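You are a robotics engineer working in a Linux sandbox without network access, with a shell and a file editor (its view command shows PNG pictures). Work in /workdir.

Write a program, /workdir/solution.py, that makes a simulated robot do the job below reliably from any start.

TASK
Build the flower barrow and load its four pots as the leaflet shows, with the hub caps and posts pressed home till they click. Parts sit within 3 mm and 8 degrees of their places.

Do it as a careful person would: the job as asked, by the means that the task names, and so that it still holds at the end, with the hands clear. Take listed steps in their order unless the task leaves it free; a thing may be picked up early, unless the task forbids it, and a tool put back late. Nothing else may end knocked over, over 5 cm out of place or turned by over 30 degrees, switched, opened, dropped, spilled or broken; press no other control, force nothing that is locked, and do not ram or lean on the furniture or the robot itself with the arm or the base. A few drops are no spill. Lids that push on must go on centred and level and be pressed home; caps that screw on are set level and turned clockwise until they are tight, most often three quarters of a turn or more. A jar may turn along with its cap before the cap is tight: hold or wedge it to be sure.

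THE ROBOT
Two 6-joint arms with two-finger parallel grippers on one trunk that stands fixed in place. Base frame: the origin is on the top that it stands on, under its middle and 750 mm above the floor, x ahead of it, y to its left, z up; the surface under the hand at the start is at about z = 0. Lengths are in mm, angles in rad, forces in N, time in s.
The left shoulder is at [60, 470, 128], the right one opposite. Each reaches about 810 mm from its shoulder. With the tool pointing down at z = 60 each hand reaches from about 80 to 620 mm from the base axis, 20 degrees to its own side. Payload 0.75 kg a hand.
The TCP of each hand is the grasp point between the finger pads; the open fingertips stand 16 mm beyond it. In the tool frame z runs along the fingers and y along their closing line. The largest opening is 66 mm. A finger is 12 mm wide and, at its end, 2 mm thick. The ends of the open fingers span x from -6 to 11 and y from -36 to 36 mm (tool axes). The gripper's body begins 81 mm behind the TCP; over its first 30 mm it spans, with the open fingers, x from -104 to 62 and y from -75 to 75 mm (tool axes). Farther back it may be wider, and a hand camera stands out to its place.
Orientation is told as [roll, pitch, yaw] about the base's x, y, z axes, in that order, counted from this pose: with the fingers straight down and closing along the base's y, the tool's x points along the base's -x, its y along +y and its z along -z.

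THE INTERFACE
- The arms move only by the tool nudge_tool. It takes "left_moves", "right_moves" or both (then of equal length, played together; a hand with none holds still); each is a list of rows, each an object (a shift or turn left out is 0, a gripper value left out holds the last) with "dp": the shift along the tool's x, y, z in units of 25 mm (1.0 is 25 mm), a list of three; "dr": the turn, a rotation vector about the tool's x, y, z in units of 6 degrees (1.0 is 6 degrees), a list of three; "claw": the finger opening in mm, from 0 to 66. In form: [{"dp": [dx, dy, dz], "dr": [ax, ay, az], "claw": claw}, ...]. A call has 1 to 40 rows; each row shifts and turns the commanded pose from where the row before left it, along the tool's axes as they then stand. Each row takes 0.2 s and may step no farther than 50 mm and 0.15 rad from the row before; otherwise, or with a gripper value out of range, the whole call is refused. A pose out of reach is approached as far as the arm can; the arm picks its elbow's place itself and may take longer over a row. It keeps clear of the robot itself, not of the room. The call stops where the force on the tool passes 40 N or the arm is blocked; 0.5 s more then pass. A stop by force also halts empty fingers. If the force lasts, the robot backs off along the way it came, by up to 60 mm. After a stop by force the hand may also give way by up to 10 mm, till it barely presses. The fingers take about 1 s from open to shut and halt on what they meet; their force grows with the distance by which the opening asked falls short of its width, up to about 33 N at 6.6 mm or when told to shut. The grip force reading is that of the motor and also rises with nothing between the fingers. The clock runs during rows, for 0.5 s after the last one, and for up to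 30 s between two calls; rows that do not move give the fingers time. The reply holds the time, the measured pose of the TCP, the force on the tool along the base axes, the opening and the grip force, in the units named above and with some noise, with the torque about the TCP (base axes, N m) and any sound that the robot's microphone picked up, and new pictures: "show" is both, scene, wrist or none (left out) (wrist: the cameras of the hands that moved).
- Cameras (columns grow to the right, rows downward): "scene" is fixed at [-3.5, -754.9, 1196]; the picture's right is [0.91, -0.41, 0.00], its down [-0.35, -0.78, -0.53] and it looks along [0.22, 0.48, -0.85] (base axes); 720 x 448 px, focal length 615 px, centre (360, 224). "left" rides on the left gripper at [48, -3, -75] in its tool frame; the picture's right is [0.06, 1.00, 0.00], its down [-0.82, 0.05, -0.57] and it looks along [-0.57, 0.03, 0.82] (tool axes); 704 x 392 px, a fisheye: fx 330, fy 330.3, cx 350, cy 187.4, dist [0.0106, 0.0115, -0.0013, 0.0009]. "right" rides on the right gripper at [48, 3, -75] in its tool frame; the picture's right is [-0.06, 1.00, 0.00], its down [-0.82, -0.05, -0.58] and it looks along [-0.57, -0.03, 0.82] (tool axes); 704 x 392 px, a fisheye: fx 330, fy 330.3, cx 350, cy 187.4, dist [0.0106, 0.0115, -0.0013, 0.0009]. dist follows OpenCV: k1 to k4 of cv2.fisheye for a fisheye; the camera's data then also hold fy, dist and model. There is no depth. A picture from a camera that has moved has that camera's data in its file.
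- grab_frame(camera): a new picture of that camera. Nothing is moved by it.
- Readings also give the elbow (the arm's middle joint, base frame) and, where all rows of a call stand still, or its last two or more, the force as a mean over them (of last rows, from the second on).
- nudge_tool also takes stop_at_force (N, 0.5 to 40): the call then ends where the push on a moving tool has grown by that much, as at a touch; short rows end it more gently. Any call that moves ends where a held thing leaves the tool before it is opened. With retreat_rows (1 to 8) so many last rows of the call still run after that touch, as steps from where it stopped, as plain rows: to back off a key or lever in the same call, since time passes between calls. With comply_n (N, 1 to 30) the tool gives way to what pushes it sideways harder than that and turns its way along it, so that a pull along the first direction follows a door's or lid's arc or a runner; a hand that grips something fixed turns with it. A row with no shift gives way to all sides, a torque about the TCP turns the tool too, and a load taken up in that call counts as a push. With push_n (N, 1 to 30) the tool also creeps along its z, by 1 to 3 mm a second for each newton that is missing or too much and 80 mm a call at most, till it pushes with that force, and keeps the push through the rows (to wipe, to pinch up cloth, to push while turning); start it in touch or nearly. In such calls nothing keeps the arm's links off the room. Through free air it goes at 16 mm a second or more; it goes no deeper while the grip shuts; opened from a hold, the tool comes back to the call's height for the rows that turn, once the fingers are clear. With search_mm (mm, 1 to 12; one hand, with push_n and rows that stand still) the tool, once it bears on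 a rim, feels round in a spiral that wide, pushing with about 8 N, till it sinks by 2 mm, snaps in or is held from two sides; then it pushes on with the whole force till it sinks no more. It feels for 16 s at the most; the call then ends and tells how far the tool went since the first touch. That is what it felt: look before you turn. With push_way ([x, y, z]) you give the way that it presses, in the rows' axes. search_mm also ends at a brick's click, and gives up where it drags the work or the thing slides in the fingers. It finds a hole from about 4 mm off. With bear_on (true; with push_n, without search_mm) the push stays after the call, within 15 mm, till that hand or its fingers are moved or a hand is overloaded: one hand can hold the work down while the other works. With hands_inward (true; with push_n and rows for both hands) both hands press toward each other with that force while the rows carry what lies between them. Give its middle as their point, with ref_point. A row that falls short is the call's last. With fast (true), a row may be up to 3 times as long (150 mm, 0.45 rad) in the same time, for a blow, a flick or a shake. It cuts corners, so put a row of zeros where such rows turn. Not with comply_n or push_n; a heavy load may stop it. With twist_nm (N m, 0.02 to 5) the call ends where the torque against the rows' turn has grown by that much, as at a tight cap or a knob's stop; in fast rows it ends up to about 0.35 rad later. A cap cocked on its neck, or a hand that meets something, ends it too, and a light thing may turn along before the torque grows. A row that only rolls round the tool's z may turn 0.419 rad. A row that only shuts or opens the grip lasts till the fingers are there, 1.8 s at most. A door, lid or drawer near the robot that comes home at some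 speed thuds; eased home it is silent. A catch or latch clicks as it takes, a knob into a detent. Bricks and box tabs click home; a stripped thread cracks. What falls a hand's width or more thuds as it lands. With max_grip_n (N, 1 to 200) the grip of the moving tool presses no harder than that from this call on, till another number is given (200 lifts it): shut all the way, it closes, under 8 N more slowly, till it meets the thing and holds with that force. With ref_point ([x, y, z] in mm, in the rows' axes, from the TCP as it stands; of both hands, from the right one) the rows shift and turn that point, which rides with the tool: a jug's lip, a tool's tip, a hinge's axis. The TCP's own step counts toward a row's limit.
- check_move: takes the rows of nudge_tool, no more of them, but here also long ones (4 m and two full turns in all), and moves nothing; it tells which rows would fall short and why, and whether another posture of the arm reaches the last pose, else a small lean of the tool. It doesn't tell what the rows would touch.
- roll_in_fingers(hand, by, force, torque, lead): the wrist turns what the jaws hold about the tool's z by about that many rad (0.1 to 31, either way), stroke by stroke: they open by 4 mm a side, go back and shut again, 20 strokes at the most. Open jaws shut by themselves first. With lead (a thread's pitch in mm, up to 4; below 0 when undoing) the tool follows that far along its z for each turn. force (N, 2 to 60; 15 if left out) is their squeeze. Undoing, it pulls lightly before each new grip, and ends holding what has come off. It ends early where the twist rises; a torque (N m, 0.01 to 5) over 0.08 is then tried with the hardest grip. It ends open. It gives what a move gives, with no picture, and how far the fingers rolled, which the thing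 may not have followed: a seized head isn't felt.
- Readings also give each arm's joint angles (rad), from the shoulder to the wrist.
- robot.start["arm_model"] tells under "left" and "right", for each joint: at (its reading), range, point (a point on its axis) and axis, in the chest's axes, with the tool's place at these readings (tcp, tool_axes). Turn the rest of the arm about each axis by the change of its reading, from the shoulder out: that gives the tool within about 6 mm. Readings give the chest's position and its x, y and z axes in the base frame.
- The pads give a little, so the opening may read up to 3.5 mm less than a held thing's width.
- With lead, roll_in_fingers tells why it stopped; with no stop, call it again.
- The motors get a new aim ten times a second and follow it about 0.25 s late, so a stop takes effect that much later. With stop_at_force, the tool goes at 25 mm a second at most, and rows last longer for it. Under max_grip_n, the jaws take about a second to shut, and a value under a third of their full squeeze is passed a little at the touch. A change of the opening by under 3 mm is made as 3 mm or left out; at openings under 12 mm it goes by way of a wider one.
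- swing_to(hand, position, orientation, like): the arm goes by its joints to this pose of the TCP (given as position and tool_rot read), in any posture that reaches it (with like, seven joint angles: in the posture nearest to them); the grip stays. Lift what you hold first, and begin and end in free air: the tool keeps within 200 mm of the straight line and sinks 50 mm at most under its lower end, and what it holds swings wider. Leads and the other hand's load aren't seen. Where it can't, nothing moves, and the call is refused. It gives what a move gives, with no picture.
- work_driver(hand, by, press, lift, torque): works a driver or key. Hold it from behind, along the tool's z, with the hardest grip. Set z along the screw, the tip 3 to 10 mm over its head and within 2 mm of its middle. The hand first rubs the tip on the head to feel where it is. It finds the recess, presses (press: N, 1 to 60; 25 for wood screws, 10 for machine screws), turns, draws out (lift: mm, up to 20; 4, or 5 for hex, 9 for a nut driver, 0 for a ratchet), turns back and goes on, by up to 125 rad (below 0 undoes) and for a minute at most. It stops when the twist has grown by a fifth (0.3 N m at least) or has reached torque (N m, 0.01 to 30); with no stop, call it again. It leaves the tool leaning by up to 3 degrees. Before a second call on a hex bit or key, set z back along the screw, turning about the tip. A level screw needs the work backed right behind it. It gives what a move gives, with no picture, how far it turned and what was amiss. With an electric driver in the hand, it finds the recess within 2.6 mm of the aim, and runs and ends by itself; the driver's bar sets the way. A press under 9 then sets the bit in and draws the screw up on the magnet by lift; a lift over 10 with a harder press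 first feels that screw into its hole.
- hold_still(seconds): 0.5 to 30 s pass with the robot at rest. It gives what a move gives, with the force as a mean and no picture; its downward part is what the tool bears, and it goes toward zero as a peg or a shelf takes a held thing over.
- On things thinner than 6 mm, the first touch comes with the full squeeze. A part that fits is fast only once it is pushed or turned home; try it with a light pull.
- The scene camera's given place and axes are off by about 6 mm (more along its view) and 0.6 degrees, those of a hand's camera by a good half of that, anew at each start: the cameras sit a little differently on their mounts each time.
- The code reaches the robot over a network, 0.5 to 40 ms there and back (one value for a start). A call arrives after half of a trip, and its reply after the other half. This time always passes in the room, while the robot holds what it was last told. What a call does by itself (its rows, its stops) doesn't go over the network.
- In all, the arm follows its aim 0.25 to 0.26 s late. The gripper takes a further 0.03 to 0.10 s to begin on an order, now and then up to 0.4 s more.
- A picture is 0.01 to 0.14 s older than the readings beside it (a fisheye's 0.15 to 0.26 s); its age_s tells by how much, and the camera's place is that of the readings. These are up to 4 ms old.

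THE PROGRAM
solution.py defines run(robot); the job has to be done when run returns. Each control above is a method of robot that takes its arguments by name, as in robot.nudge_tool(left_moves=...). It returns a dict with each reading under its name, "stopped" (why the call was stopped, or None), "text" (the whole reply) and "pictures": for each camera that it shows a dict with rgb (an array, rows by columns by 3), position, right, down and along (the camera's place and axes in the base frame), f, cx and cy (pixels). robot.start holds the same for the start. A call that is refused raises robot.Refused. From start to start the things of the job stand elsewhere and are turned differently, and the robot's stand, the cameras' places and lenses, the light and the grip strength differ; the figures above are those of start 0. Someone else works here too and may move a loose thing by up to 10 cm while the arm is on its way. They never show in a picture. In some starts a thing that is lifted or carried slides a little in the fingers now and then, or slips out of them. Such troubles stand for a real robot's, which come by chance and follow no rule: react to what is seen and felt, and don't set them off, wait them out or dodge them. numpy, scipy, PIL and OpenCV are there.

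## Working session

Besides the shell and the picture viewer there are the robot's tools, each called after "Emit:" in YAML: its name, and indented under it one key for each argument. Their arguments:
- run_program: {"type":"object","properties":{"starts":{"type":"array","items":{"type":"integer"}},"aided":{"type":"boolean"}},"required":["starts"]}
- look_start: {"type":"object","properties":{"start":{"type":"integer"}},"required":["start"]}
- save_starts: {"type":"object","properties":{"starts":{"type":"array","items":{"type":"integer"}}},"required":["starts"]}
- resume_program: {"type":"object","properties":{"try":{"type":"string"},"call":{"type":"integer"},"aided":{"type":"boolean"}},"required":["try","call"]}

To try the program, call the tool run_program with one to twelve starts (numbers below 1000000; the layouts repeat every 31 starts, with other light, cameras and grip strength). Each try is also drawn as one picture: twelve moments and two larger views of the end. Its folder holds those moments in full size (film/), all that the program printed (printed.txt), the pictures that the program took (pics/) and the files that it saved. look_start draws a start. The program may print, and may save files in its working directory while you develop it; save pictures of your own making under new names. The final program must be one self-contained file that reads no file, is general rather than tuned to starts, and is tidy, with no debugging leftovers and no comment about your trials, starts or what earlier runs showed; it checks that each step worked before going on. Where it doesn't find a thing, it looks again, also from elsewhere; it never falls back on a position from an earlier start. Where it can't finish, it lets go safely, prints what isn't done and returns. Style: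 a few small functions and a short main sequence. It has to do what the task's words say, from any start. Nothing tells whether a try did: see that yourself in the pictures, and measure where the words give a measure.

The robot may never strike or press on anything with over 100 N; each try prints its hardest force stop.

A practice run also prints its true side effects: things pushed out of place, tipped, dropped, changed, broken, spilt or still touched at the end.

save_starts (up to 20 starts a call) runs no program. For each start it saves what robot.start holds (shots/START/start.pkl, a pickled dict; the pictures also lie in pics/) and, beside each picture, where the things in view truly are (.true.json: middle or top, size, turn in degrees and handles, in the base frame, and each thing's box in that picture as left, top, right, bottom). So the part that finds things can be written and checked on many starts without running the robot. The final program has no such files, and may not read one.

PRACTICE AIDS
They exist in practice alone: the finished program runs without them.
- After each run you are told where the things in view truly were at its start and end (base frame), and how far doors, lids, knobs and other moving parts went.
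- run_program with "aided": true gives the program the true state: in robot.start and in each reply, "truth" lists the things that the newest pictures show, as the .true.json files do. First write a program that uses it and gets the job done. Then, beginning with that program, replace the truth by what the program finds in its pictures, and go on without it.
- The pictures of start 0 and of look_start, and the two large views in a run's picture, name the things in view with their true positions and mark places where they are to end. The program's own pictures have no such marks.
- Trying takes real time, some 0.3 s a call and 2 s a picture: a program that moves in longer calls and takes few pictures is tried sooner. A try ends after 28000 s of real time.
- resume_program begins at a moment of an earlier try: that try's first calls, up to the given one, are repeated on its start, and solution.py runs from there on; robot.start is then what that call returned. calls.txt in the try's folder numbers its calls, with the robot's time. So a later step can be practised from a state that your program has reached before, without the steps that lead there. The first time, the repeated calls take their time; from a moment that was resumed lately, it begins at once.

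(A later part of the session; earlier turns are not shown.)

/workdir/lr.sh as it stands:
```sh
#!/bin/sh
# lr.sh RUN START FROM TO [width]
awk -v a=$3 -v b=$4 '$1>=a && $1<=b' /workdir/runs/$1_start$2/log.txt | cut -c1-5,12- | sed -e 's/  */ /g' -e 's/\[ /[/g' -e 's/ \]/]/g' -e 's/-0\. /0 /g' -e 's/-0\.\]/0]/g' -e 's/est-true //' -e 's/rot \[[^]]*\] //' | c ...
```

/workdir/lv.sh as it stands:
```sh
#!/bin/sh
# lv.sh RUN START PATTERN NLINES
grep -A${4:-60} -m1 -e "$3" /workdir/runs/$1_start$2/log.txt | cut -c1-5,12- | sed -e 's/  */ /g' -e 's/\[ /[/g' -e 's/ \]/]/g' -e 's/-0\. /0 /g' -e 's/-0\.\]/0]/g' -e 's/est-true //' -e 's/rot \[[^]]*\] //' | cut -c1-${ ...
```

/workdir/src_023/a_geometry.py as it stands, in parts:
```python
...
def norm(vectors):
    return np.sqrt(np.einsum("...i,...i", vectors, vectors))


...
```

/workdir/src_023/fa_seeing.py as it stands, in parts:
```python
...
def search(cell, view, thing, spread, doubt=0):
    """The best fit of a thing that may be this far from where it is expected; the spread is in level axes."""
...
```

```bash
cd /workdir; sed -n 150,200p dev/wrap.py; ./lv.sh 023 15 "JOB cap 1" 150 170 | grep -v -e LOOK | head -130
```

```text
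    for n in TRACED: trace(n)
    trace('find',lambda r,cell,views,t:log('->','LOST' if t.lost else 'found',t.pose[:3,3],cmp(t)))
    trace('calibrate_mount',lambda r,arm:log('mount',six(B.inverse(B.Arm(arm.robot,arm.name,[]).mount)@arm.mount)))
    trace('solve_offsets',lambda r,cell,*a:log('misfit %.1f'%r,cell.left.offsets*1000,cell.right.offsets*1000,cmp(cell['body'])))
    trace('do_job',lambda r,cell,j:S.done.append(j.name)); _job=B.do_job
    def job(cell,j,*a):
        pickle.dump(dict(cell=dumpcell(),call=S.calls),open('state_%d.pkl'%S.calls,'wb'))
        log('=== JOB',j.name,'real %.0fs cpu %.0fs'%(time.time()-S.t0,time.process_time())); return _job(cell,j,*a)
    B.do_job=job
    _cell=B.Cell.__init__
    def cell(s,r): _cell(s,r); S.cell=s
    B.Cell.__init__=cell
TRACED='press_posts calibrate_joints take_hold withdraw make_room make_way carry set_down steady survey recover hand_over look_at shed'.split()
FORCE_PRESS=True
def build_on(cell,first=0):
    """dev main: goes on after a job that fails"""
    if not first:
        B.get_ready(cell); B.persist(cell,lambda:B.make_room(cell,B.JOBS)); B.match_caps(cell)
    for job in B.JOBS[first:]:
        try: B.persist(cell,lambda:B.do_job(cell,job))
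        except Exception as e:
            S.failed.append(job.name); log('GIVE UP',job.name)
            if not isinstance(e,B.Trouble): log(traceback.format_exc()); print('BUG',repr(e)[:150])
            if len(S.failed)>1: return
            B.draw_back(cell); B.empty_hands(cell); B.recover(cell)
        cell.done.append(job)
        if job.name=='sign' and FORCE_PRESS and not S.failed and len(cell.clicks)>=4 and int(S.t)%3==0: log('FORCED'); cell.clicks.clear(); B.press_posts(cell); cell.clicks[:]=['x']*4
        B.persist(cell,lambda:B.press_posts(cell))
        if len(cell.clicks)!=B.Fitting(cell,job).clicks: print('CLICKS',job.name,len(cell.clicks))
        cell.clicks[:]=['x']*B.Fitting(cell,job).clicks
        for a in cell.arms: a.shunned.clear()
def guarded(robot,f,sec=3000,limit=2500):
    watchdog(sec); install(limit)
    try: f(Proxy(robot)); res='END'
    except BaseException as e: res='EXC '+repr(e)[:200]; log(traceback.format_exc())
    print(res,'| jobs',len(S.done),'failed',S.failed,'calls',S.calls,'looks',S.n,'t %.0f real %.0f cpu %.0f'%(S.t,time.time()-S.t0,time.process_time()))
    print('pecks',''.join(S.pecks)); print('troubles',S.troubles[:12])
 179 === JOB cap 1 real 454s cpu 28s
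 179 do_job cap 1
 179 take_hold right cap 1 [0 -6.8 20.8] 18
 180 claw r 66 -> 66.0 F [1.4 0.9 0.3]
 181 move r 21 to [347.3 -193.1 44.8] err [1.4 0.4 -0.2] F [-2.3 -2. 1.1] w 66.0 
 182 search cap 1 q 0.95 n 75 moved [2.6 3.6 1.2 0.3 0.1 -0.4] [[-0.9 3.4 0.7] yaw -35.9 tilt 0.1/0]
 183 claw r 36 -> 36.0 F [-3.2 -1.1 0.6]
 184 move r 4 to [319.7 -165.4 29.5] err [0.1 -0.3 0.6] F [0.8 0.8 1.2] w 36.0 
 185 move r 2 to [312.1 -158.6 12.2] err [-0.2 -0.3 0.6] F [1.1 0.1 1.2] w 36.0 
 186 claw r 0 -> 17.0 F [1.7 -0.5 4.7]
 187 move r 4 to [311.8 -158.5 26.2] err [-0.7 -0.8 -2.] F [-1.3 0.3 -2.2] w 17.0 
 188 move r 3 to [311.1 -159.3 49.1] err [-0.2 -0.5 0.7] F [-1.7 0.4 -0.6] w 17.0 
 189 move r 21 to [246.5 -420. 279.] err [0.3 0 -1.7] F [2.5 1.2 1.7] w 17.0 
 189 steady left [-49.7 -0.3 71.] 25
 190 claw l 66 -> 66.0 F [1.2 -0.4 1.]
 191 move l 15 to [356.1 -19.2 131.4] err [0.3 1.2 -1.6] F [-2.2 4.6 -0.5] w 66.0 
 192 search body q 0.96 n 206 moved [0.1 0.8 0.3 -0.1 -0.2 0] [[-1. 1.3 -0.1] yaw 0.1 tilt 0.4/0]
 193 claw l 0 -> 0.0 F [-1.7 1.3 0.3]
 194 move l 6 to [366.2 -30.7 67.2] err [2.3 2.5 -0.8] F [0.3 0.9 1.4] w 0.0 
 195 move l 1 to [366.2 -30.7 67.2] err [-1.3 0.1 -0.8] F [-2.1 4.1 -0.3] w 0.0 
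 196 move l 3 to [366.2 -30.7 59.2] err [0.6 -0.6 2.] F [-1. 0.3 6.1] w 0.0 
 197 PUSH l 25 moved [4.2 -6.1 -0.3] F [-4.8 4.4 24.5]
 197 approach
 198 move r 12 to [369.5 -122. 61.7] err [-1.1 -0.4 0.9] F [1. 0.8 2.] w 17.0 
 199 sight_load cap 1 q 0.82 n 59 moved [0.1 -2.1 0.6 -0.9 0.2 0.1] [[0.2 1.3 0.5] yaw 0.7 tilt 91.1/90]
 199 search body q 0.76 n 172 moved [-2.1 2.9 0.8 1.1 0.6 -0.5] [[-0.3 1. 0.6] yaw -0.4 tilt 1.3/0]
 199 -> approach None offsets [2. -31.8 18.]
 199 peck
 200 move r 3 to [370.6 -124.2 30.9] err [0.7 0.1 -0.7] F [2.2 0.3 1.3] w 17.0 
 201 move r 1 to [370.7 -120.7 30.9] err [0.4 0.4 -0.6] F [-2.9 -1.5 0.5] w 17.0 
 202 move r 1 to [370.7 -117.7 30.8] err [-0.3 -0.4 0.4] F [-3.6 -1.6 0.6] w 17.0 
 202 look
 203 sight_load cap 1 q 0.81 n 58 moved [0. 0.8 -0.1 0.3 0. 0.] [[0.5 1.1 -0.1] yaw -1.5 tilt 88.7/88]
 203 search body q 0.75 n 64 moved [-1.3 0.7 -0.1 0 -0.1 0.2] [[0.1 0.2 0.6] yaw -0.2 tilt 1.2/0]
 203 -> look None offsets [1.8 -0.1 12.2]
 204 move r 1 to [372.5 -116.2 31.3] err [-1.7 1.5 0.5] F [-3.9 -1.7 -0.1] w 17.0 
 205 move r 1 to [372.5 -116.2 31.3] err [-0.2 1. 0.3] F [1.3 1.3 0.1] w 17.0 
 206 move r 5 to [372.6 -111.7 30.] err [1.1 0.5 2.1] F [-0.2 -6.4 -1.4] w 17.0 push [0.2 6.5 -0.1]
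 206 offsets [-1. -1. 5.6] mateF [-2.4 2. 25.6]
 207 move r 6 to [372.7 -111.7 32.3] err [-0.4 0.3 -0.8] F [3.5 0.8 -1.4] w 17.0 push [0.2 6.5 -0.1]
 207 offsets [0.3 -0.3 5.7] mateF [-2.7 3.8 25.4]
 208 move r 6 to [372.6 -111.7 30.] err [-0.1 1.5 -0.4] F [4.6 1.6 -2.2] w 17.0 push [0.2 6.5 -0.1]
 208 offsets [0.1 1.5 4.5] mateF [-2.8 2.8 26.2]
 209 PUSH r 7 moved [0.5 1.9 1.] F [-1.1 -9.8 -2.2]
 209 offsets [-0.4 0.6 2.6] mateF [-3.2 4.9 25.]
 209 look
 210 sight_load cap 1 q 0.90 n 66 moved [0.1 3.5 1.4 18.7 -0.6 -0.2] [[-0.1 1.2 -0.7] yaw -12.1 tilt 70.0/70]
 210 search body q 0.76 n 97 moved [0.2 -0.7 -0.5 -0.5 0 0.1] [[-0.1 0.6 0.1] yaw -0.1 tilt 0.8/0]
 210 -> look None offsets [-0.3 2.8 4.]
 210 back_out
 211 relax r moved [0.1 0.1 0.4] F [0.1 0.1 -5.3] 
 212 move r 3 to [373. -117.7 31.3] err [-1.2 0.6 -2.4] F [2.4 2.8 -1.4] w 17.0 
 212 -> back_out None offsets [0.8 4.8 13.3]
 212 -> peck False offsets [0.8 4.8 13.3]
 212 peck
 213 move r 5 to [372.1 -123. 29.9] err [-0.1 1. 1.6] F [1.2 0.3 0.6] w 17.0 
 214 move r 1 to [372.2 -119.5 29.9] err [0.9 -1.6 -0.6] F [-3.4 -2.4 1.8] w 17.0 
 215 move r 1 to [372.2 -116.5 29.8] err [0.1 0.9 -0.6] F [-2.2 -1.3 0.] w 17.0 
 215 look
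 216 sight_load cap 1 q 0.93 n 67 moved [0 0.3 0.2 2.7 0.1 0] [[0.5 1.2 -0.5] yaw -1.2 tilt 86.8/88]
 216 search body q 0.85 n 106 moved [-0.3 0.8 0.8 -0.1 -0.2 -0.3] [[0.3 0.9 0.9] yaw -0.4 tilt 0.6/0]
 216 -> look None offsets [-0.1 1.9 10.4]
 216 TROUBLE the right hand would meet the table
 216 back_out
 217 relax r moved [0.5 0.5 0.1] F [1.3 0.1 0.4] 
 218 move r 1 to [373. -118.4 29.5] err [-0.4 0 -1.2] F [2.3 1.5 -2.3] w 17.0 
 218 -> back_out None offsets [-0.1 2.9 13.5]
 218 recover
 219 relax l moved [0.5 0.4 0.8] F [-0.7 -0.3 -0.1] 
 220 move l 2 to [365.4 -30.5 109.] err [-0.3 0.7 -1.7] F [-0.3 -0.2 -2.] w 0.0 
 221 claw l 66 -> 66.0 F [-0.2 1.2 -2.5]
 222 relax r moved [0.3 0.2 0.3] F [1. 0.6 0.9] 
 223 claw r 0 -> 17.0 F [1. 1.5 -0.9]
 224 move r 2 to [371.2 -141.7 67.5] err [-1.6 -1.7 -4.1] F [1.8 2.2 -1.8] w 17.0 
 225 move r 12 to [246.5 -420. 279.] err [-1.4 1. -0.3] F [0.1 0.9 -2.3] w 17.0 
 226 move l 16 to [246.5 420. 279.] err [0.3 0.6 -0.4] F [2.4 -0.4 1.7] w 66.0 
 227 sight_load cap 1 q 0.83 n 59 moved [0.1 0.6 -0.3 -0.2 -0.4 -0.1] [[3.7 0.4 -1.] yaw -27.7 tilt 33.5/35]
 227 survey body
 228 move l 12 to [173.5 57.7 288.1] err [-0.8 1.6 -0.1] F [-0.8 3.7 -2.7] w 66.0 
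 229 find body
 229 search body q 0.86 n 454 moved [2.1 0.6 -1.3 -0.1 -0.8 0.4] [[-2.4 0.2 -0.1] yaw 0.0 tilt 0.7/0]
 229 -> found [317.3 -34.4 -0.2] [[-2.4 0.2 -0.1] yaw 0.0 tilt 0.7/0]
 229 === JOB cap 1 real 609s cpu 29s
 229 do_job cap 1
 229 make_way cap 1
 229 carry cap 1
 230 move l 12 to [246.5 420. 279.] err [0.9 0.4 2.2] F [2.8 -1.2 1.5] w 66.0 
 230 set_down right cap 1 [120. -190. 0.]
 231 move r 18 to [120.7 -190.2 31.8] err [0.9 -1.3 -0.2] F [0. 0.1 2.3] w 17.0 
 232 sight_load cap 1 q 0.88 n 63 moved [0.2 -0.1 -0.1 -0.2 0. 0] [[3.1 -2.6 -1.5] yaw 87.1 tilt 0.2/2]
 233 move r 2 to [120.5 -190. 15.9] err [0.4 1.9 0.3] F [-0.9 1.2 1.9] w 17.0 
 234 move r 3 to [120.5 -190. 8.4] err [-0.9 0.4 0.9] F [-0.6 1.9 4.1] w 17.0 
 234 withdraw right 24.0
 235 claw r 24.0 -> 24.1 F [0.5 -1.1 2.9]
 236 move r 4 to [112.8 -186.9 30.3] err [-1.5 0.2 -1.6] F [0.3 -1.1 -2.2] w 24.1 
 237 move r 4 to [100.4 -180.6 64.9] err [-2.1 -0.3 -1.] F [0.4 -0.1 -3.] w 24.1 
 237 take_hold right cap 1 [0 -6.8 20.8] 18
 238 claw r 66 -> 66.0 F [-0.2 0.3 -1.9]
 239 move r 3 to [73.3 -189.6 45.] err [-0.5 0.6 1.1] F [-0.1 0.4 0.7] w 66.0 
 240 search cap 1 q 0.94 n 75 moved [-0.8 0.2 -0.4 0.3 0. 0.1] [[3.3 -1.8 -0.4] yaw -2.9 tilt 0.3/0]
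 241 claw r 36 -> 36.0 F [-0.3 0.2 1.2]
 242 move r 4 to [109.1 -188.8 28.4] err [0.7 0.2 -0.5] F [-1. -0.3 1.5] w 36.0 
 243 move r 2 to [119.3 -188.8 11.1] err [0.2 0.1 -0.3] F [-0.5 0.1 1.4] w 36.0 
 244 claw r 0 -> 17.0 F [-1.7 0.4 4.6]
 245 move r 4 to [120.1 -188.8 24.5] err [-0.5 0. -1.6] F [0.9 -2.2 -1.1] w 17.0 
 246 move r 3 to [119.6 -188.8 47.9] err [0.1 -0.5 -1.4] F [-0.2 -0.6 -3.1] w 17.0 
 246 steady left [-50. -7.1 68.6] 25
 247 move l 18 to [368.5 -20.1 131.1] err [-1. 1.2 -1.9] F [-2.7 4.6 -0.8] w 66.0 
 248 search body q 0.84 n 363 moved [-1.3 -1.7 0.3 0 0.3 0] [[-1.2 1.9 0.1] yaw 0.0 tilt 0.5/0]
 249 claw l 0 -> 0.0 F [-1.8 3.2 0.4]
 250 move l 6 to [368.9 -33.1 67.3] err [-2.4 -0.5 -2.6] F [1. -0.6 1.1] w 0.0 
 251 move l 1 to [368.9 -33.1 67.3] err [-1.1 -0.9 -1.8] F [4.3 -5.5 -0.8] w 0.0 
 252 move l 3 to [368.9 -33.1 59.3] err [-1.1 -1.1 1.8] F [0.3 0.4 7.3] w 0.0 
 253 PUSH l 25 moved [3.7 -5.7 -0.4] F [-2.4 4.6 26.5]
 253 approach
 254 move r 19 to [372.1 -124. 61.2] err [-2.5 0.2 0] F [0.8 -0.8 1.8] w 17.0 
 255 sight_load cap 1 q 0.81 n 58 moved [0.2 -1.4 0.6 -1.1 -0.4 -0.2] [[0.4 1.5 0.9] yaw 0.3 tilt 91.0/90]
 255 search body q 0.80 n 181 moved [-2.2 3.1 0.7 1.2 0.2 0] [[-0.2 1.1 0.7] yaw -0.0 tilt 1.2/0]
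 255 -> approach None offsets [4.9 -30.5 17.6]
 255 peck
 256 move r 3 to [374.2 -126. 30.8] err [-0.8 -1. -0.7] F [0. 0. 1.2] w 17.0 
 257 move r 1 to [374.3 -122.5 30.7] err [0.9 0.2 0.9] F [-2.6 -2.7 1.1] w 17.0 
 258 move r 1 to [374.3 -119.5 30.6] err [0.2 0.1 -0.3] F [-2. -3. 0.1] w 17.0 
 258 look
 259 sight_load cap 1 q 0.83 n 58 moved [0. 0. 0. 0.1 -0.1 0] [[-0.2 1.2 0.4] yaw 0.1 tilt 88.6/88]
 259 search body q 0.71 n 60 moved [-0.5 0. -0.4 -0.1 0.1 0.1] [[0.3 1. 0.2] yaw 0.1 tilt 1.1/0]
 259 -> look None offsets [0.1 -0.3 12.2]
 260 move r 5 to [375.1 -113. 28.9] err [0.1 0.7 0.8] F [-1.8 -4.9 -3.5] w 17.0 push [0.1 6.5 -0.1]
 260 offsets [-0.1 0.3 5.3] mateF [-2. 3.1 25.9]
 261 move r 6 to [375.1 -113. 31.1] err [-0.2 1.3 -1.5] F [6.5 3. -3.7] w 17.0 push [0.1 6.5 -0.1]
```

```bash
cd /workdir; grep -n -e "JOB" -e TROUBLE -e "GIVE" -e "!!" -e "-> peck" -e "-> home" runs/023_start15/log.txt | sed -e 's/  */ /g' | cut -c1-140 | head -70; ./lr.sh 023 15 261 300 150 | grep -v -e LOOK -e "^ *[0-9]* move" | head -60
```

```text
171: 74 208.3 TROUBLE the fingers didn't close on the body
209: 98 256.9 === JOB wheel 1 real 236s cpu 25s
256: 124 309.1 -> peck True offsets [ 0.5 -1.4 11.8]
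287: 137 328.4 -> home True offsets [0. 0. 0.]
291: 139 339.8 === JOB wheel 2 real 350s cpu 26s
338: 164 390.9 -> peck True offsets [ 0.2 0.9 10.7]
369: 177 410.3 -> home True offsets [0. 0. 0.]
373: 179 422.1 === JOB cap 1 real 454s cpu 28s
431: 212 489.2 -> peck False offsets [ 0.8 4.8 13.3]
441: 216 494.9 TROUBLE the right hand would meet the table
463: 229 519.9 === JOB cap 1 real 609s cpu 29s
531: 266 594.6 -> peck False offsets [ 0.5 5.1 13.4]
561: 280 615.9 -> peck False offsets [ 1.2 1.1 14.3]
581: 288 627.0 -> peck True offsets [-0.2 -0.7 4. ]
630: 307 657.8 -> home False offsets [-3.4 -7.7 0.5]
631: 307 657.8 TROUBLE the cap 1 isn't home
651: 317 679.3 === JOB cap 1 real 787s cpu 33s
705: 346 738.1 -> peck False offsets [-0.1 -0.6 13.6]
736: 361 761.1 -> peck False offsets [ 5.9 7.9 13. ]
764: 373 779.9 -> peck False offsets [-0.6 5.2 13.4]
793: 386 800.0 -> peck False offsets [-1.1 -8.2 11.2]
827: 400 821.5 -> peck False offsets [ 0.4 2.3 15.3]
856: 413 841.7 -> peck False offsets [ 3.9 -2.1 14.6]
884: 425 860.5 -> peck False offsets [ 0.4 -3.2 14.5]
912: 437 879.1 -> peck False offsets [ 1.9 1. 14.1]
917: 439 881.2 TROUBLE the cap 1 didn't go in
935: 450 905.0 === JOB cap 1 real 1087s cpu 39s
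978: 470 947.3 -> peck False offsets [-0.3 3.7 13.9]
1007: 483 967.2 -> peck False offsets [ 0.9 0.1 15.4]
1038: 498 989.7 -> peck False offsets [ 1. 1.1 13.3]
1048: 502 994.6 TROUBLE the right hand would meet the table
1070: 515 1021.2 === JOB cap 1 real 1283s cpu 42s
1141: 556 1103.9 -> peck False offsets [ 0.3 -3.2 13.4]
1168: 567 1121.2 -> peck False offsets [-1.7 -6.6 13.5]
1170: 567 1121.2 TROUBLE the right hand would meet the table
1192: 581 1152.6 === JOB cap 1 real 1416s cpu 45s
1198: 581 1152.6 TROUBLE there is no room to work on the barrow
1213: 590 1176.9 === JOB cap 1 real 1446s cpu 50s
1219: 590 1176.9 TROUBLE there is no room to work on the barrow
1220: 590 1176.9 GIVE UP cap 1
1254: 609 1218.0 === JOB cap 2 real 1485s cpu 57s
1327: 653 1312.5 -> peck True offsets [-0.1 -2.1 1.3]
1329: 654 1315.1 !! None heard: snap
1352: 664 1328.5 -> home True offsets [0. 0. 0.]
1356: 666 1337.4 === JOB white pot real 1599s cpu 59s
1395: 686 1373.2 -> peck True offsets [-1.4 -1.2 0.1]
1414: 693 1383.5 -> home True offsets [0. 0. 0.]
1416: 693 1383.5 === JOB blue pot real 1634s cpu 59s
1455: 714 1419.5 -> peck True offsets [ 0.7 0.8 -0.1]
1474: 721 1430.3 -> home True offsets [0. 0. 0.]
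1476: 721 1430.3 === JOB yellow pot real 1669s cpu 60s
1514: 740 1461.9 -> peck True offsets [1. 1.1 0.3]
1533: 747 1472.2 -> home True offsets [0. 0. 0.]
1535: 747 1472.2 === JOB purple pot real 1703s cpu 61s
1571: 767 1529.8 -> peck True offsets [2. 2. 1.]
1590: 774 1540.1 -> home True offsets [0. 0. 0.]
1592: 774 1540.1 === JOB rail 1 real 1753s cpu 62s
1642: 801 1599.0 -> peck True offsets [ 1.1 -0.8 0. ] [ 1.1 -0.7 -1.2]
1663: 809 1615.2 -> home True offsets [-0. -0. 0.] [ 0. -0. 0.]
1665: 809 1615.2 === JOB rail 2 real 1809s cpu 65s
1702: 828 1661.8 TROUBLE the rail 2 lies askew in the fingers
1730: 841 1689.4 === JOB rail 2 real 1866s cpu 69s
1764: 856 1733.9 -> peck True offsets [-0.4 0.2 0.8] [-0.4 0.4 -0.1]
1785: 864 1750.5 -> home True offsets [-0. -0. 0.] [0. 0. 0.]
1787: 864 1750.5 === JOB post 1 real 1922s cpu 72s
1817: 884 1797.5 TROUBLE the body isn't where it was
1842: 897 1832.5 === JOB post 1 real 1993s cpu 73s
1882: 918 1873.1 -> peck True offsets [0.2 0.2 1.9]
1891: 921 1879.3 !! None heard: snap
1914: 931 1892.4 -> home True offsets [0. 0. 0.]
 261 offsets [0.2 0.4 4.7] mateF [-2.7 1.3 24.9]
 262 offsets [0.4 0.7 4.8] mateF [-2.2 4.4 26.6]
 263 PUSH r 7 moved [0 2.9 0.9] F [-2.1 -10.2 -5.7]
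 263 offsets [0.4 -0.1 1.9] mateF [-3.4 5. 25.9]
 263 look
 264 sight_load cap 1 q 0.88 n 60 moved [-0.1 1.4 0.4 5. 0.4 0.] [[-0.2 1.2 0.4] yaw -1.1 tilt 83.4/83]
 264 search body q 0.50 n 69 moved [0.4 0.8 0.4 0.3 0.3 -0.7] [[-0.3 0.6 0.5] yaw -0.6 tilt 1.5/0]
 264 search body q 0.72 n 99 moved [0.6 2. -0.6 1.5 1.5 -1.3] [[-1.1 0.2 -0.9] yaw -1.2 tilt 3.2/0]
 264 -> look None offsets [-2.5 3.8 -0.4]
 264 back_out
 265 relax r moved [0.3 -0.2 -0.1] F [-0.2 -1.8 -2.4] 
 266 -> back_out None offsets [0.5 5.1 13.4]
 266 -> peck False offsets [0.5 5.1 13.4]
 266 peck
 269 look
 270 sight_load cap 1 q 0.90 n 66 moved [0.1 1.1 -0.1 -0.4 0 0.] [[0 1.4 -0.6] yaw -0.1 tilt 87.7/88]
 270 search body q 0.80 n 78 moved [-0.1 0.7 -0.1 0.1 0.2 -0.4] [[-2.1 0.7 -1.1] yaw -1.6 tilt 3.4/0]
 270 -> look None offsets [-0.9 -0.1 10.7]
 274 offsets [-0.5 -1.9 5.] mateF [-2.5 3.3 24.9]
 275 offsets [-0.3 -1.1 5.2] mateF [-1.1 2.2 24.8]
 276 offsets [0.1 -0.3 5.1] mateF [-2.2 3.6 25.4]
 277 PUSH r 7 moved [-0.1 0.4 0.3] F [-3. -11.2 -1.1]
 277 offsets [0.2 -0.5 4.7] mateF [-2. 4.1 25.9]
 277 look
 278 sight_load cap 1 q 0.86 n 62 moved [0. 0.5 0.1 2.3 0.4 0.1] [[0.4 1.7 -0.5] yaw -1.1 tilt 84.7/84]
 278 search body q 0.74 n 100 moved [-0.9 0.2 -0.2 0.1 0.2 0.2] [[-1.3 0.5 -1.3] yaw -1.4 tilt 3.6/0]
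 278 -> look None offsets [0.8 0.1 4.6]
 278 back_out
 279 relax r moved [-0.1 0 0] F [-0.5 0.6 0.] 
 280 -> back_out None offsets [1.2 1.1 14.3]
 280 -> peck False offsets [1.2 1.1 14.3]
 280 peck
 283 look
 284 sight_load cap 1 q 0.97 n 68 moved [0 0.1 0. 0.7 0. 0.] [[0.2 1. -0.9] yaw -0.5 tilt 86.4/86]
 284 search body q 0.74 n 66 moved [-1.1 1.2 0.4 0.2 -0.1 -0.3] [[-0.2 -0.5 -0.7] yaw -1.7 tilt 3.7/0]
 284 -> look None offsets [-0.4 3.3 11.7]
 286 offsets [0.6 -0.9 3.8] mateF [-2.6 3.3 25.5]
 287 PUSH r 7 moved [0.1 0.5 0.6] F [-4.9 -9. -1.6]
 287 offsets [0.4 -1.5 3.3] mateF [-2.5 3.7 26.2]
 287 look
 288 sight_load cap 1 q 0.96 n 67 moved [0. 1.4 0.2 5.5 -0.1 0.] [[-0.2 1.7 -1.] yaw -1.4 tilt 81.7/82]
 288 search body q 0.77 n 114 moved [0.8 -0.5 -0.3 0. 0. 0.3] [[-2. -0.1 -1.2] yaw -1.3 tilt 3.7/0]
 288 -> look None offsets [-0.2 -0.7 4.]
 288 -> peck True offsets [-0.2 -0.7 4.]
 288 push_home
 289 PUSH r 18 moved [6.1 11. 5.] F [-6.8 -18.6 3.2]
 289 offsets [-6.1 -6.2 -6.9] mateF [-2.5 5.7 27.1]
 289 look
 290 sight_load cap 1 q 0.82 n 47 moved [-0.2 0.6 5.1 23.6 -0.1 0.] [[0.2 1.1 1.3] yaw -6.7 tilt 58.4/58]
 290 search body q 0.71 n 148 moved [-1.5 0.1 -0.4 -0.1 0.3 2.5] [[-2.6 0.7 -1.5] yaw -0.8 tilt 3.8/0]
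 290 -> look None offsets [-2.7 -6.3 0.1]
 291 PUSH r 23 moved [2. 2.2 0.] F [-4. -24.1 2.3]
 291 offsets [-4.8 -6.4 -2.1] mateF [-3. 8.9 27.1]
 291 look
 292 sight_load cap 1 q 0.77 n 44 moved [0.1 -0.1 0.2 -1.3 -0.3 -0.1] [[0.3 0.5 1.4] yaw -6.0 tilt 59.4/59]
 292 search body q 0.73 n 155 moved [-1.2 -1.5 -0.1 -0.1 0.1 1.] [[-2.5 0.7 -1.7] yaw -0.8 tilt 3.8/0]
 292 -> look None offsets [-2.7 -6.7 0.1]
 293 PUSH r 28 moved [3.1 6.6 0] F [-4.2 -29.7 3.3]
 293 offsets [-6. -6.9 -6.4] mateF [-3.4 13.4 27.3]
 293 look
```

```bash
cd /workdir; ls runs | sed 's/_start.*//' | sort | uniq -c | tail -8; for d in runs/02[0-3]_start*; do echo -n "$(basename $d) "; grep -h "^pecks" $d/printed.txt | cut -c7-60; done
```

```text
      1 016
      1 017
      3 018
     12 019
      1 020
      1 021
     12 022
     12 023
020_start0 
021_start0 
022_start1 WWCCWBYPRRPP
022_start13 WWCCWBYPRrrrrRPP
022_start15 WWCCWBYPrrrrrrrrrrrrrrrrrrrrrrrrrrrrrrrrrrrrrrrrrrrrrr
022_start17 WWCCWBYPRrrrrRPP
022_start18 WWCCWBYPrRRPPA
022_start2 WWCCWBYPRrrrrRRPP
022_start20 WWcCCWBYPRRPPAS
022_start22 WWCcCWBYPRRPP
022_start23 WwwWCCWBYPRRPpP
022_start5 WWCCWBYPrrrrRRRPPS
022_start7 WWCCWBYPRrrrrrrrrRPPS
022_start9 WWCcCWBYPRRPP
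023_start1 WWCCWBYPRRPPAS
023_start13 WWCCWBYPRrrrrRPPAS
023_start15 WWcccCcccccccccccccCWBYPRRPPAS
023_start17 WWCCWBYPRRPPAS
023_start18 WWCCWBYPRRPPaaaaaaaaAS
023_start2 WWCCWBYPRRPPAS
023_start22 WWcCCWBYPRRPPAS
023_start23 WWCCWBYPRRPP
023_start24 WWcCCCWBYPRRPPAS
023_start5 WWCCWBYPRRPPAS
023_start7 WWCCWBYPRRPPAS
023_start9 WWCCWBYPRRppppppppPPAS
```

```bash
cd /workdir; grep -n -e "JOB" -e TROUBLE -e "GIVE" -e "!!" -e "-> peck" -e "-> home" runs/023_start24/log.txt | sed -e 's/  */ /g' | cut -c1-140 | head -40; grep -n "def cap_shape" -A14 src/b_shapes.py; grep -n "def body_shape" -A32 src/b_shapes.py
```

```text
166: 73 221.4 === JOB wheel 1 real 216s cpu 18s
215: 101 280.4 -> peck True offsets [-0.3 -1.3 11.1]
246: 114 299.8 -> home True offsets [0. 0. 0.]
250: 116 307.8 === JOB wheel 2 real 329s cpu 19s
301: 148 385.1 -> peck True offsets [0.7 1. 9.2]
333: 161 404.8 -> home True offsets [0. 0. 0.]
337: 164 418.5 === JOB cap 1 real 452s cpu 20s
396: 200 496.8 -> peck False offsets [ 0.3 1.3 12.5]
418: 209 510.3 -> peck True offsets [ 1.4 -0.4 3.8]
440: 215 521.0 TROUBLE the cap 1 lies askew in the fingers
463: 228 548.4 === JOB cap 1 real 658s cpu 22s
493: 246 585.0 TROUBLE there is no way to fit the cap 1
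509: 255 603.3 === JOB cap 1 real 724s cpu 29s
515: 255 603.3 TROUBLE there is no way to fit the cap 1
530: 263 626.8 === JOB cap 1 real 761s cpu 39s
536: 263 626.8 TROUBLE there is no way to fit the cap 1
551: 271 650.3 === JOB cap 1 real 797s cpu 47s
617: 310 743.2 -> peck True offsets [0.1 2.4 1. ]
619: 311 745.8 !! None heard: snap
642: 321 759.2 -> home True offsets [0. 0. 0.]
646: 324 776.1 === JOB cap 2 real 942s cpu 50s
694: 351 837.4 -> peck True offsets [0.2 0.2 1.6]
718: 357 848.5 TROUBLE the body isn't where it was
739: 368 875.4 === JOB cap 2 real 1064s cpu 53s
770: 387 910.7 TROUBLE there is no way to fit the cap 2
786: 396 930.8 === JOB cap 2 real 1127s cpu 59s
792: 396 930.8 TROUBLE there is no way to fit the cap 2
807: 404 956.1 === JOB cap 2 real 1190s cpu 64s
813: 404 956.1 TROUBLE there is no way to fit the cap 2
828: 413 982.9 === JOB cap 2 real 1220s cpu 70s
834: 413 982.9 TROUBLE there is no way to fit the cap 2
849: 422 1007.7 === JOB cap 2 real 1249s cpu 75s
855: 422 1007.7 TROUBLE there is no way to fit the cap 2
870: 430 1026.0 === JOB cap 2 real 1274s cpu 81s
876: 430 1026.0 TROUBLE there is no way to fit the cap 2
877: 430 1026.0 GIVE UP cap 2
911: 449 1067.9 === JOB white pot real 1314s cpu 87s
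947: 467 1103.6 -> peck True offsets [-0.6 -0.6 0.7]
966: 474 1114.0 -> home True offsets [0. 0. 0.]
968: 474 1114.0 === JOB blue pot real 1357s cpu 88s
128:def cap_shape():
129-    s = Shape(1.5)
130-    s.tube(0 * Z, 11.8 * Z, 8.9, BLUE)
131-    s.tube(11.8 * Z, 16 * Z, (8.9, 5), BLUE, rims=(0, 1))
132-    return s
133-
134-
135-def pot_shape(clay, flowers):
136-    s = Shape(2.5)
137-    s.tube(0 * Z, 26 * Z, (12.2, 18.6), clay, rims=(1, 0))
138-    s.tube(26 * Z, 35.2 * Z, (21, 21.5), clay)
139-    s.tube(35 * Z, 35.3 * Z, 19.6, MOSS, rims=(0, 1), sides=False)
140-    s.tube(36 * Z, 48 * Z, 16, rims=(0, 0), sides=False)
141-    s.tube(47 * Z, 48.5 * Z, 11, flowers, rims=(0, 0), sides=False)
142-    return s
100:def body_shape():
101-    s = Shape(3)
102-    s.box((-120, 120), (-40, 40), (43, 54), GREEN)
103-    s.box((-64, -46), (-40, 40), (0, 43), GREEN)
104-    for k in SIDES:
105-        for x, y, radius in ((108, 0, 3.7), (65, 32, 2.8), (65, -32, 2.8), (25, 0, 15), (75, 0, 15)):
106-            s.ring((k * x, y, 53.8), Z, radius)
107-        s.tube((-55, 40 * k, 30), (-55, 52 * k, 30), 8, rims=(0, 1))
108-        s.tube((-55, 52 * k, 30), (-55, 68 * k, 30), 3, rims=(0, 1))
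109-        s.tube((95, 30 * k, 0), (95, 30 * k, 43), 6, GREEN, rims=(1, 0))
110-        s.tube((120, 28 * k, 48.5), (162, 28 * k, 48.5), 3.7, rims=(0, 1))
111-    return s
112-
113-
114-def block_shape():
115-    s = Shape(4)
116-    s.box((-85, 85), (-100, 100), (0, 20), TAN)
117-    return s
118-
119-
120-def wheel_shape():
121-    s = Shape(2.5)
122-    s.tube(-4 * Z, 4 * Z, 29, PINK)
123-    for k, radius in product(SIDES, (25.9, 23.6, 3.7)):
124-        s.ring(4 * k * Z, Z, radius)
125-    return s
126-
127-
128-def cap_shape():
129-    s = Shape(1.5)
130-    s.tube(0 * Z, 11.8 * Z, 8.9, BLUE)
131-    s.tube(11.8 * Z, 16 * Z, (8.9, 5), BLUE, rims=(0, 1))
132-    return s
```

```bash
cd /workdir; ./lr.sh 023 24 164 228 150 | grep -v -e LOOK -e "^ *[0-9]* move" -e claw | head -70; ./lr.sh 023 24 345 360 150 | grep -v -e LOOK -e claw | head -50
```

```text
 164 press_posts
 164 === JOB cap 1 real 452s cpu 20s
 164 do_job cap 1
 164 take_hold left cap 1 [-6.5 -6.5 16.] 18
 168 search cap 1 q 0.91 n 62 moved [-1.3 -1.2 1.6 0 0.1 0.6] [[6.6 0.6 1.] yaw 31.2 tilt 0.1/0]
 179 steady right [-46.5 0. 69.5] 25
 182 search body q 0.87 n 373 moved [-0.5 -0.8 0.7 -0.5 0.1 0.2] [[5.4 0.6 -0.5] yaw -0.3 tilt 0.3/0]
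 186 PUSH r 25 moved [0.3 1.7 -0.3] F [-0.5 -6.5 26.1]
 186 approach
 188 sight_load cap 1 q 0.82 n 53 moved [0. -0.3 0.9 -0.6 -0.3 -0.1] [[5.6 1.2 1.5] yaw -0.0 tilt 90.6/90]
 188 search body q 0.87 n 173 moved [1.2 2.3 0.7 -0.3 0. -0.3] [[6. 1.2 0.7] yaw 0.4 tilt 0.3/0]
 188 -> approach None offsets [-0.9 -30.3 19.1]
 188 peck
 191 look
 192 sight_load cap 1 q 0.86 n 56 moved [0.2 0.3 -0.2 1. -1.1 0] [[5.4 1. 0.8] yaw 2.3 tilt 89.0/90]
 192 search body q 0.90 n 163 moved [-0.2 -0.2 -0.6 0.7 0. 0.4] [[5.9 0.8 0.1] yaw 0.8 tilt 0.4/0]
 192 -> look None offsets [0.1 2. 13.9]
 194 offsets [-0.1 2.5 8.3] mateF [-1. -6.4 27.7]
 195 offsets [0 2.5 7.9] mateF [-1.6 -5.9 26.3]
 196 offsets [0 2.5 7.4] mateF [-0.3 -5.7 26.1]
 197 PUSH l 7 moved [0.1 0 0] F [-4.1 9.9 -1.1]
 197 offsets [0.1 2.6 7.3] mateF [-0.8 -5.7 26.4]
 197 look
 198 sight_load cap 1 q 0.80 n 53 moved [-0.1 -0.1 0.4 -1. 0.4 0.2] [[5. 0.9 1.1] yaw 0.4 tilt 90.2/92]
 198 search body q 0.93 n 155 moved [0.5 -0.7 0.1 0.1 0 0.2] [[5.5 0.3 0.2] yaw 1.0 tilt 0.5/0]
 198 -> look None offsets [-0.2 2.6 8.5]
 198 back_out
 199 relax l moved [0.6 -0.2 1.4] F [-0.1 -0.1 0.1] 
 200 -> back_out None offsets [0.3 1.3 12.5]
 200 -> peck False offsets [0.3 1.3 12.5]
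 200 peck
 203 look
 204 sight_load cap 1 q 0.78 n 53 moved [0 0 0.1 -0.1 0.1 0] [[5.9 1.1 1.3] yaw 0.9 tilt 89.5/91]
 204 search body q 0.90 n 155 moved [0.2 -0.3 -0.1 0.1 0.1 0.3] [[5.8 0.1 0.1] yaw 1.3 tilt 0.5/0]
 204 -> look None offsets [1. 1.7 13.2]
 206 offsets [-1. 0.5 7.8] mateF [-0.8 -7.2 26.8]
 207 offsets [0.8 -0.3 4.4] mateF [-0.8 -5. 28.8]
 208 PUSH l 7 moved [1.2 -2.4 -0.2] F [-3.3 13.5 -3.]
 208 offsets [1.4 -0.1 1.8] mateF [-1. -7.3 27.6]
 208 look
 209 sight_load cap 1 q 0.82 n 56 moved [-0.1 -0.1 2.1 2.1 -1.3 0.1] [[5.4 1. 1.6] yaw 1.6 tilt 86.9/85]
 209 search body q 0.93 n 150 moved [0 0. -0.1 0. 0 0.1] [[5.7 0.2 0.] yaw 1.4 tilt 0.6/0]
 209 -> look None offsets [1.4 -0.4 3.8]
 209 -> peck True offsets [1.4 -0.4 3.8]
 209 push_home
 210 PUSH l 18 moved [0.5 -2.2 0.] F [-3.1 19.9 -5.4]
 210 offsets [1.3 -0.4 1.6] mateF [-0.4 -9.2 25.8]
 210 look
 211 sight_load cap 1 q 0.85 n 56 moved [0.1 0.2 0.5 0.7 -0.1 0.1] [[4.8 1. 1.5] yaw 2.1 tilt 86.0/85]
 211 search body q 0.91 n 145 moved [0.1 -0.3 0.1 0 -0.1 0.1] [[4.9 -0.1 0.2] yaw 0.5 tilt 0.5/0]
 211 -> look None offsets [1.3 -0.2 2.3]
 212 PUSH l 23 moved [2.2 -6.7 0] F [-5.3 21.6 -3.5]
 212 offsets [1.7 -0.2 -4.8] mateF [0.8 -9.6 24.7]
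 212 look
 213 sight_load cap 1 q 0.85 n 51 moved [0.3 0.3 -0.2 1.3 -1.3 0.] [[5.2 0.7 1.6] yaw 3.4 tilt 84.7/85]
 213 search body q 0.91 n 137 moved [0.5 -3.9 -0.1 0 0 0.3] [[3.4 2.4 0.1] yaw -0.2 tilt 0.5/0]
 213 -> look None offsets [1.6 -0.2 -1.3]
 214 PUSH l 28 moved [3.9 -17. 0] F [-4.5 17.7 -4.2]
 214 offsets [0.7 -0.4 -18.8] mateF [1.8 -8.8 22.8]
 214 look
 215 sight_load cap 1 q 0.00 n 0 moved [0. 0. 0. 0. 0 0.] [[5.2 1.2 1.4] yaw 3.4 tilt 84.7/85]
 215 search body q 0.73 n 95 moved [-0.5 -3.6 -1. -0.7 -0.3 -0.4] [[-1.2 14. -0.8] yaw -1.6 tilt 0.4/0]
 215 TROUBLE the cap 1 lies askew in the fingers
 215 back_out
 216 relax l moved [-0.3 0.5 0] F [0.5 1.5 -0.3] 
 217 -> back_out None offsets [-1.4 -6.3 11.9]
 217 recover
 218 relax l moved [-0.1 0. 0.3] F [0. 0.1 0.8] 
 221 relax r moved [-0.3 0 0] F [-0.7 -0.4 -1.5] 
 226 sight_load cap 1 q 0.92 n 58 moved [-0.2 0 -0.3 -0.3 1.1 0.3] [[3. 0.2 0.7] yaw 29.6 tilt 31.0/31]
 345 move r 1 to [227.7 -91.1 27.] err [0.3 0.5 0.2] F [0.3 -0.9 -1.5] w 17.0 
 346 move r 1 to [226.2 -88.5 27.] err [0. 0.8 0.3] F [0.7 0.5 -0.1] w 17.0 
 346 look
 347 sight_load cap 2 q 0.88 n 66 moved [-0.1 -0.1 0.1 -0.5 -0.1 0.1] [[5.6 0.9 -0.2] yaw -1.2 tilt 89.1/88]
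 347 search body q 0.76 n 26 moved [-0.1 0.2 -0.2 0. 0. 0.3] [[4.6 1.4 -0.7] yaw 0.4 tilt 0.5/0]
 347 -> look None offsets [0.2 0.5 11.7]
 348 move r 5 to [223.3 -82.8 25.5] err [-0.5 0.1 0.9] F [2. -5.3 -3.1] w 17.0 push [-3.3 5.6 0]
 348 offsets [-0.4 -0.2 5.7] mateF [-1.4 5.4 24.9]
 349 move r 6 to [223.3 -82.8 23.2] err [-0.8 1.6 2.8] F [-3.1 -5.1 2.8] w 17.0 push [-3.3 5.6 0]
 349 offsets [0.1 -0.6 4.2] mateF [-1.2 6.5 25.9]
 350 PUSH r 7 moved [-0.8 1.7 -0.3] F [-0.1 -11.7 5.]
 350 offsets [0.2 -0.9 2.3] mateF [-1.1 7. 26.]
 350 look
 351 sight_load cap 2 q 0.79 n 60 moved [-0.1 0.9 0.1 2.1 0.2 -0.1] [[6.1 0.2 -0.2] yaw -0.1 tilt 91.7/90]
 351 search body q 0.88 n 58 moved [0.1 -0.4 0.2 0.3 -0.1 0.1] [[4.8 1. -0.4] yaw 0.5 tilt 0.2/0]
 351 -> look None offsets [0.2 0.2 1.6]
 351 -> peck True offsets [0.2 0.2 1.6]
 351 push_home
 352 PUSH r 18 moved [-2.8 4.9 -1.] F [10.7 -17.6 5.9]
 352 offsets [0.6 -1. -4.] mateF [-2.3 10.4 27.8]
 352 look
 353 sight_load cap 2 q 0.96 n 51 moved [0.1 -3.1 5.6 0.3 0.5 -0.3] [[6.1 0.5 -3.4] yaw 0.9 tilt 91.2/91]
 353 search body q 0.79 n 92 moved [-0.2 0.8 0. 0.4 0 0.3] [[5.3 0.5 -0.4] yaw -0.3 tilt 0.3/0]
 353 -> look None offsets [0.5 -3.7 1.7]
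 354 PUSH r 23 moved [-7. 3.4 0.4] F [9.5 -16.3 -4.2]
 354 offsets [-3.7 -3.4 -4.8] mateF [-3.4 7.6 24.3]
 354 look
 355 sight_load cap 2 q 1.00 n 36 moved [-0.1 0.8 0.3 0.3 -0.4 0.2] [[5.3 0.5 -3.3] yaw 0.3 tilt 90.7/90]
 355 search body q 0.08 n 13 moved [0.1 1. 0. 0 0. 0.3] [[8.8 -0.5 -0.4] yaw 3.0 tilt 0.3/0]
 355 search body q 0.75 n 92 moved [-2.1 5.6 0.5 0.4 -0.1 -2.7] [[5.2 1.2 0.2] yaw 0.0 tilt 0.7/0]
 355 -> look None offsets [0 -2.8 1.8]
 356 PUSH r 28 moved [-19.1 22.7 0.2] F [8.7 -17.7 -6.1]
 356 offsets [-6.2 -3. -27.2] mateF [-5.6 7.7 24.3]
 356 look
 357 sight_load cap 2 q 0.82 n 18 moved [-0.2 0.3 0 0.1 -0.2 0.2] [[4.9 0.1 -2.8] yaw 0.1 tilt 90.9/90]
 357 search body q 0.08 n 14 moved [-0.2 -0.1 0.1 0. 0.1 0.5] [[21. -21.8 0.3] yaw 4.5 tilt 0.7/0]
 357 search body q 0.15 n 27 moved [-6.3 20. -0.7 -0.4 0.2 1.3] [[6. -6.4 -0.3] yaw 5.4 tilt 0.4/0]
 357 TROUBLE the body isn't where it was
 357 back_out
 357 -> back_out None offsets [-8.2 -2.7 -30.4]
 357 recover
 357 relax l moved [0. 0. 0.] F [-3.5 8.6 26.] REFUSED
 358 move l 2 to [172.5 5. 110.3] err [3.1 5.4 -22.6] F [0.4 -0.5 -2.2] w 0.0 
 360 relax r moved [1.6 -1.5 -0.7] F [0.8 -8.7 -1.4] 
```

```bash
cd /workdir; cat > dev/t22.py <<'E'
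import re,sys,glob
for f in sorted(glob.glob('/workdir/runs/0[12][0-9]_start*/log.txt')):
    run=f.split('/')[-2]
    if run[:3] not in ('019','022','023'): continue
    job=None; out=[]; ph=False; grip=''
    for l in open(f):
        l=re.sub(' +',' ',l)
        m=re.search(r'=== JOB (\w+ ?\w*) real',l)
        if m: job=m.group(1); ph=False
        if not job or not job.startswith('cap'): continue
        if 'take_hold' in l: grip=l.split('take_hold ')[1][0]+':'+re.search(r'\[(.*)\]',l).group(1).split()[-1]
        if '-> peck True' in l: out.append('| %s %s'%(grip,re.search(r'\[(.*)\]',l).group(1).strip())); ph=True
        if ph and 'PUSH' in l:
            m=re.search(r'PUSH . (\d+) moved \[(.*?)\].*F \[(.*?)\]',l); import numpy as np
            out.append('%s:m%.0f F%.0f'%(m.group(1),np.linalg.norm([float(x) for x in m.group(2).split()]),np.linalg.norm([float(x) for x in m.group(3).split()])))
        if 'heard: snap' in l: out.append('SNAP')
        if '-> push_home' in l: ph=False
    print(run[:3]+run[9:],' '.join(out)[:230])
E
python dev/t22.py
```

```text
0191 | l:20.8 -0.6 2.3 2.3 SNAP 18:m5 F18 | r:20.8 0.1 -0.6 3.7 SNAP 18:m6 F20
01913 
01915 | r:20.8 -0.1 2.9 2.5 SNAP 18:m9 F20 | l:17.6 -2.9 -0.2 3.4 SNAP 18:m11 F22
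01917 
01918 | r:20.8 0.3 0.5 3.8 SNAP 18:m8 F19 | l:21.7 0.6 -1.6 3.8 SNAP 18:m7 F20
0192 | l:20.8 -0. -0.3 3.9 SNAP 18:m8 F22
01920 
01922 
01923 | l:21.3 -0.6 0.8 2.4 SNAP 18:m3 F20
0195 | l:20.8 -0.2 0.2 3.2 SNAP 18:m7 F22 | r:21.7 0.5 -1.5 1.5 SNAP 18:m5 F19
0197 | l:21.3 0.3 -0.3 2.9 SNAP 18:m5 F20
0199 | r:20.8 1. -1.6 3.2 SNAP 18:m7 F23
0221 | l:20.8 0.2 0.7 1.5 SNAP 18:m4 F20 | r:20.8 0.1 0.2 1.9 SNAP 18:m5 F21
02213 | l:20.8 0.6 -0.1 1.5 SNAP 18:m4 F20 | r:21.3 0.4 -1.5 1. SNAP 18:m3 F21
02215 | r:20.8 0.3 0.2 3. SNAP 18:m7 F21 | l:17.6 -1.9 -0.5 3.6 18:m4 F22 23:m6 F26 28:m12 F32 SNAP
02217 | l:20.8 0.5 -0.7 1.7 SNAP 18:m5 F22 | r:20.8 0.1 0.3 1.7 SNAP 18:m3 F24
02218 | r:20.8 -0.1 0. 1.8 SNAP 18:m5 F23 | l:21.7 0.1 -1.8 1. SNAP 18:m6 F20
0222 | r:16. -0.7 -0.2 2.5 SNAP 18:m2 F22 | l:20.8 0.1 0.5 1.7 SNAP 18:m5 F19
02220 | r:21.7 0.5 1.8 2.2 SNAP 18:m6 F20 | l:20.8 0.4 -0.1 1.9 SNAP 18:m4 F18
02222 | l:20.8 -1.5 1.9 1.6 SNAP 18:m5 F22 | r:20.8 0.1 -0.9 1.8 SNAP 18:m5 F23
02223 | l:20.8 0.3 2.3 2.3 18:m4 F18 23:m1 F24 28:m4 F29 SNAP | r:21.7 1. -1.9 1.4 SNAP 18:m2 F21
0225 | l:20.8 -1.1 2.3 1.5 SNAP 18:m4 F22 | r:20.8 -0.6 -1.1 2. SNAP 18:m6 F24
0227 | l:21.3 0.5 0.6 1.6 SNAP 18:m2 F22 | r:20.8 -0.7 -2. 1.6 SNAP 18:m2 F22
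0229 | l:20.8 -0.4 3. 1.4 SNAP 18:m4 F21 | r:20.8 1.2 -2.9 0.8 SNAP 18:m3 F22
0231 | l:20.8 0.1 0.8 1.5 SNAP 18:m5 F19 | r:20.8 -0.6 -2.8 1.4 SNAP 18:m4 F21
02313 | l:20.8 0.1 1. 1.4 SNAP 18:m3 F21 | r:20.8 -0.2 -0.6 1.5 SNAP 18:m3 F21
02315 | r:20.8 -0.2 -0.7 4. 18:m14 F20 23:m3 F25 28:m7 F30 | l:20.8 -0.1 -2.1 1.3 SNAP 18:m10 F23
02317 | l:20.8 0.4 0.5 1.6 SNAP 18:m5 F21 | r:20.8 0.1 -1.9 1.8 SNAP 18:m3 F24
02318 | r:20.8 -0.3 -1.2 2.1 SNAP 18:m6 F20 | l:21.7 -0. -1.9 1. SNAP 18:m5 F20
0232 | r:16. -1.1 0.6 1.9 SNAP 18:m2 F20 | l:20.8 -0.1 -1.4 1.7 SNAP 18:m3 F20
02322 | l:16. -0.9 -0.6 1.5 18:m3 F20 23:m1 F27 SNAP 28:m22 F21 | r:20.8 -0.1 0.8 1.9 SNAP 18:m5 F23
02323 | l:20.8 0.5 1.8 1.3 SNAP 18:m6 F23 | r:20.8 -0.2 -3.4 1.6 SNAP 18:m5 F23
02324 | l:16. 1.4 -0.4 3.8 18:m2 F21 23:m7 F23 28:m17 F19 | l:20.8 0.1 2.4 1. SNAP 18:m4 F19 | r:20.8 0.2 0.2 1.6 18:m6 F21 23:m8 F19 28:m30 F21
0235 | l:20.8 -0.6 1.5 1.4 SNAP 18:m5 F22 | r:20.8 1.1 -2.9 1.6 SNAP 18:m5 F21
0237 | r:20.8 0.1 -1.4 1.9 SNAP 18:m3 F20 | l:16. -0.9 0.3 2.2 SNAP 18:m4 F22
0239 | r:20.8 -1.3 2.6 2. SNAP 18:m5 F20 | l:20.8 -0.2 -2.3 1.5 SNAP 18:m6 F23
```

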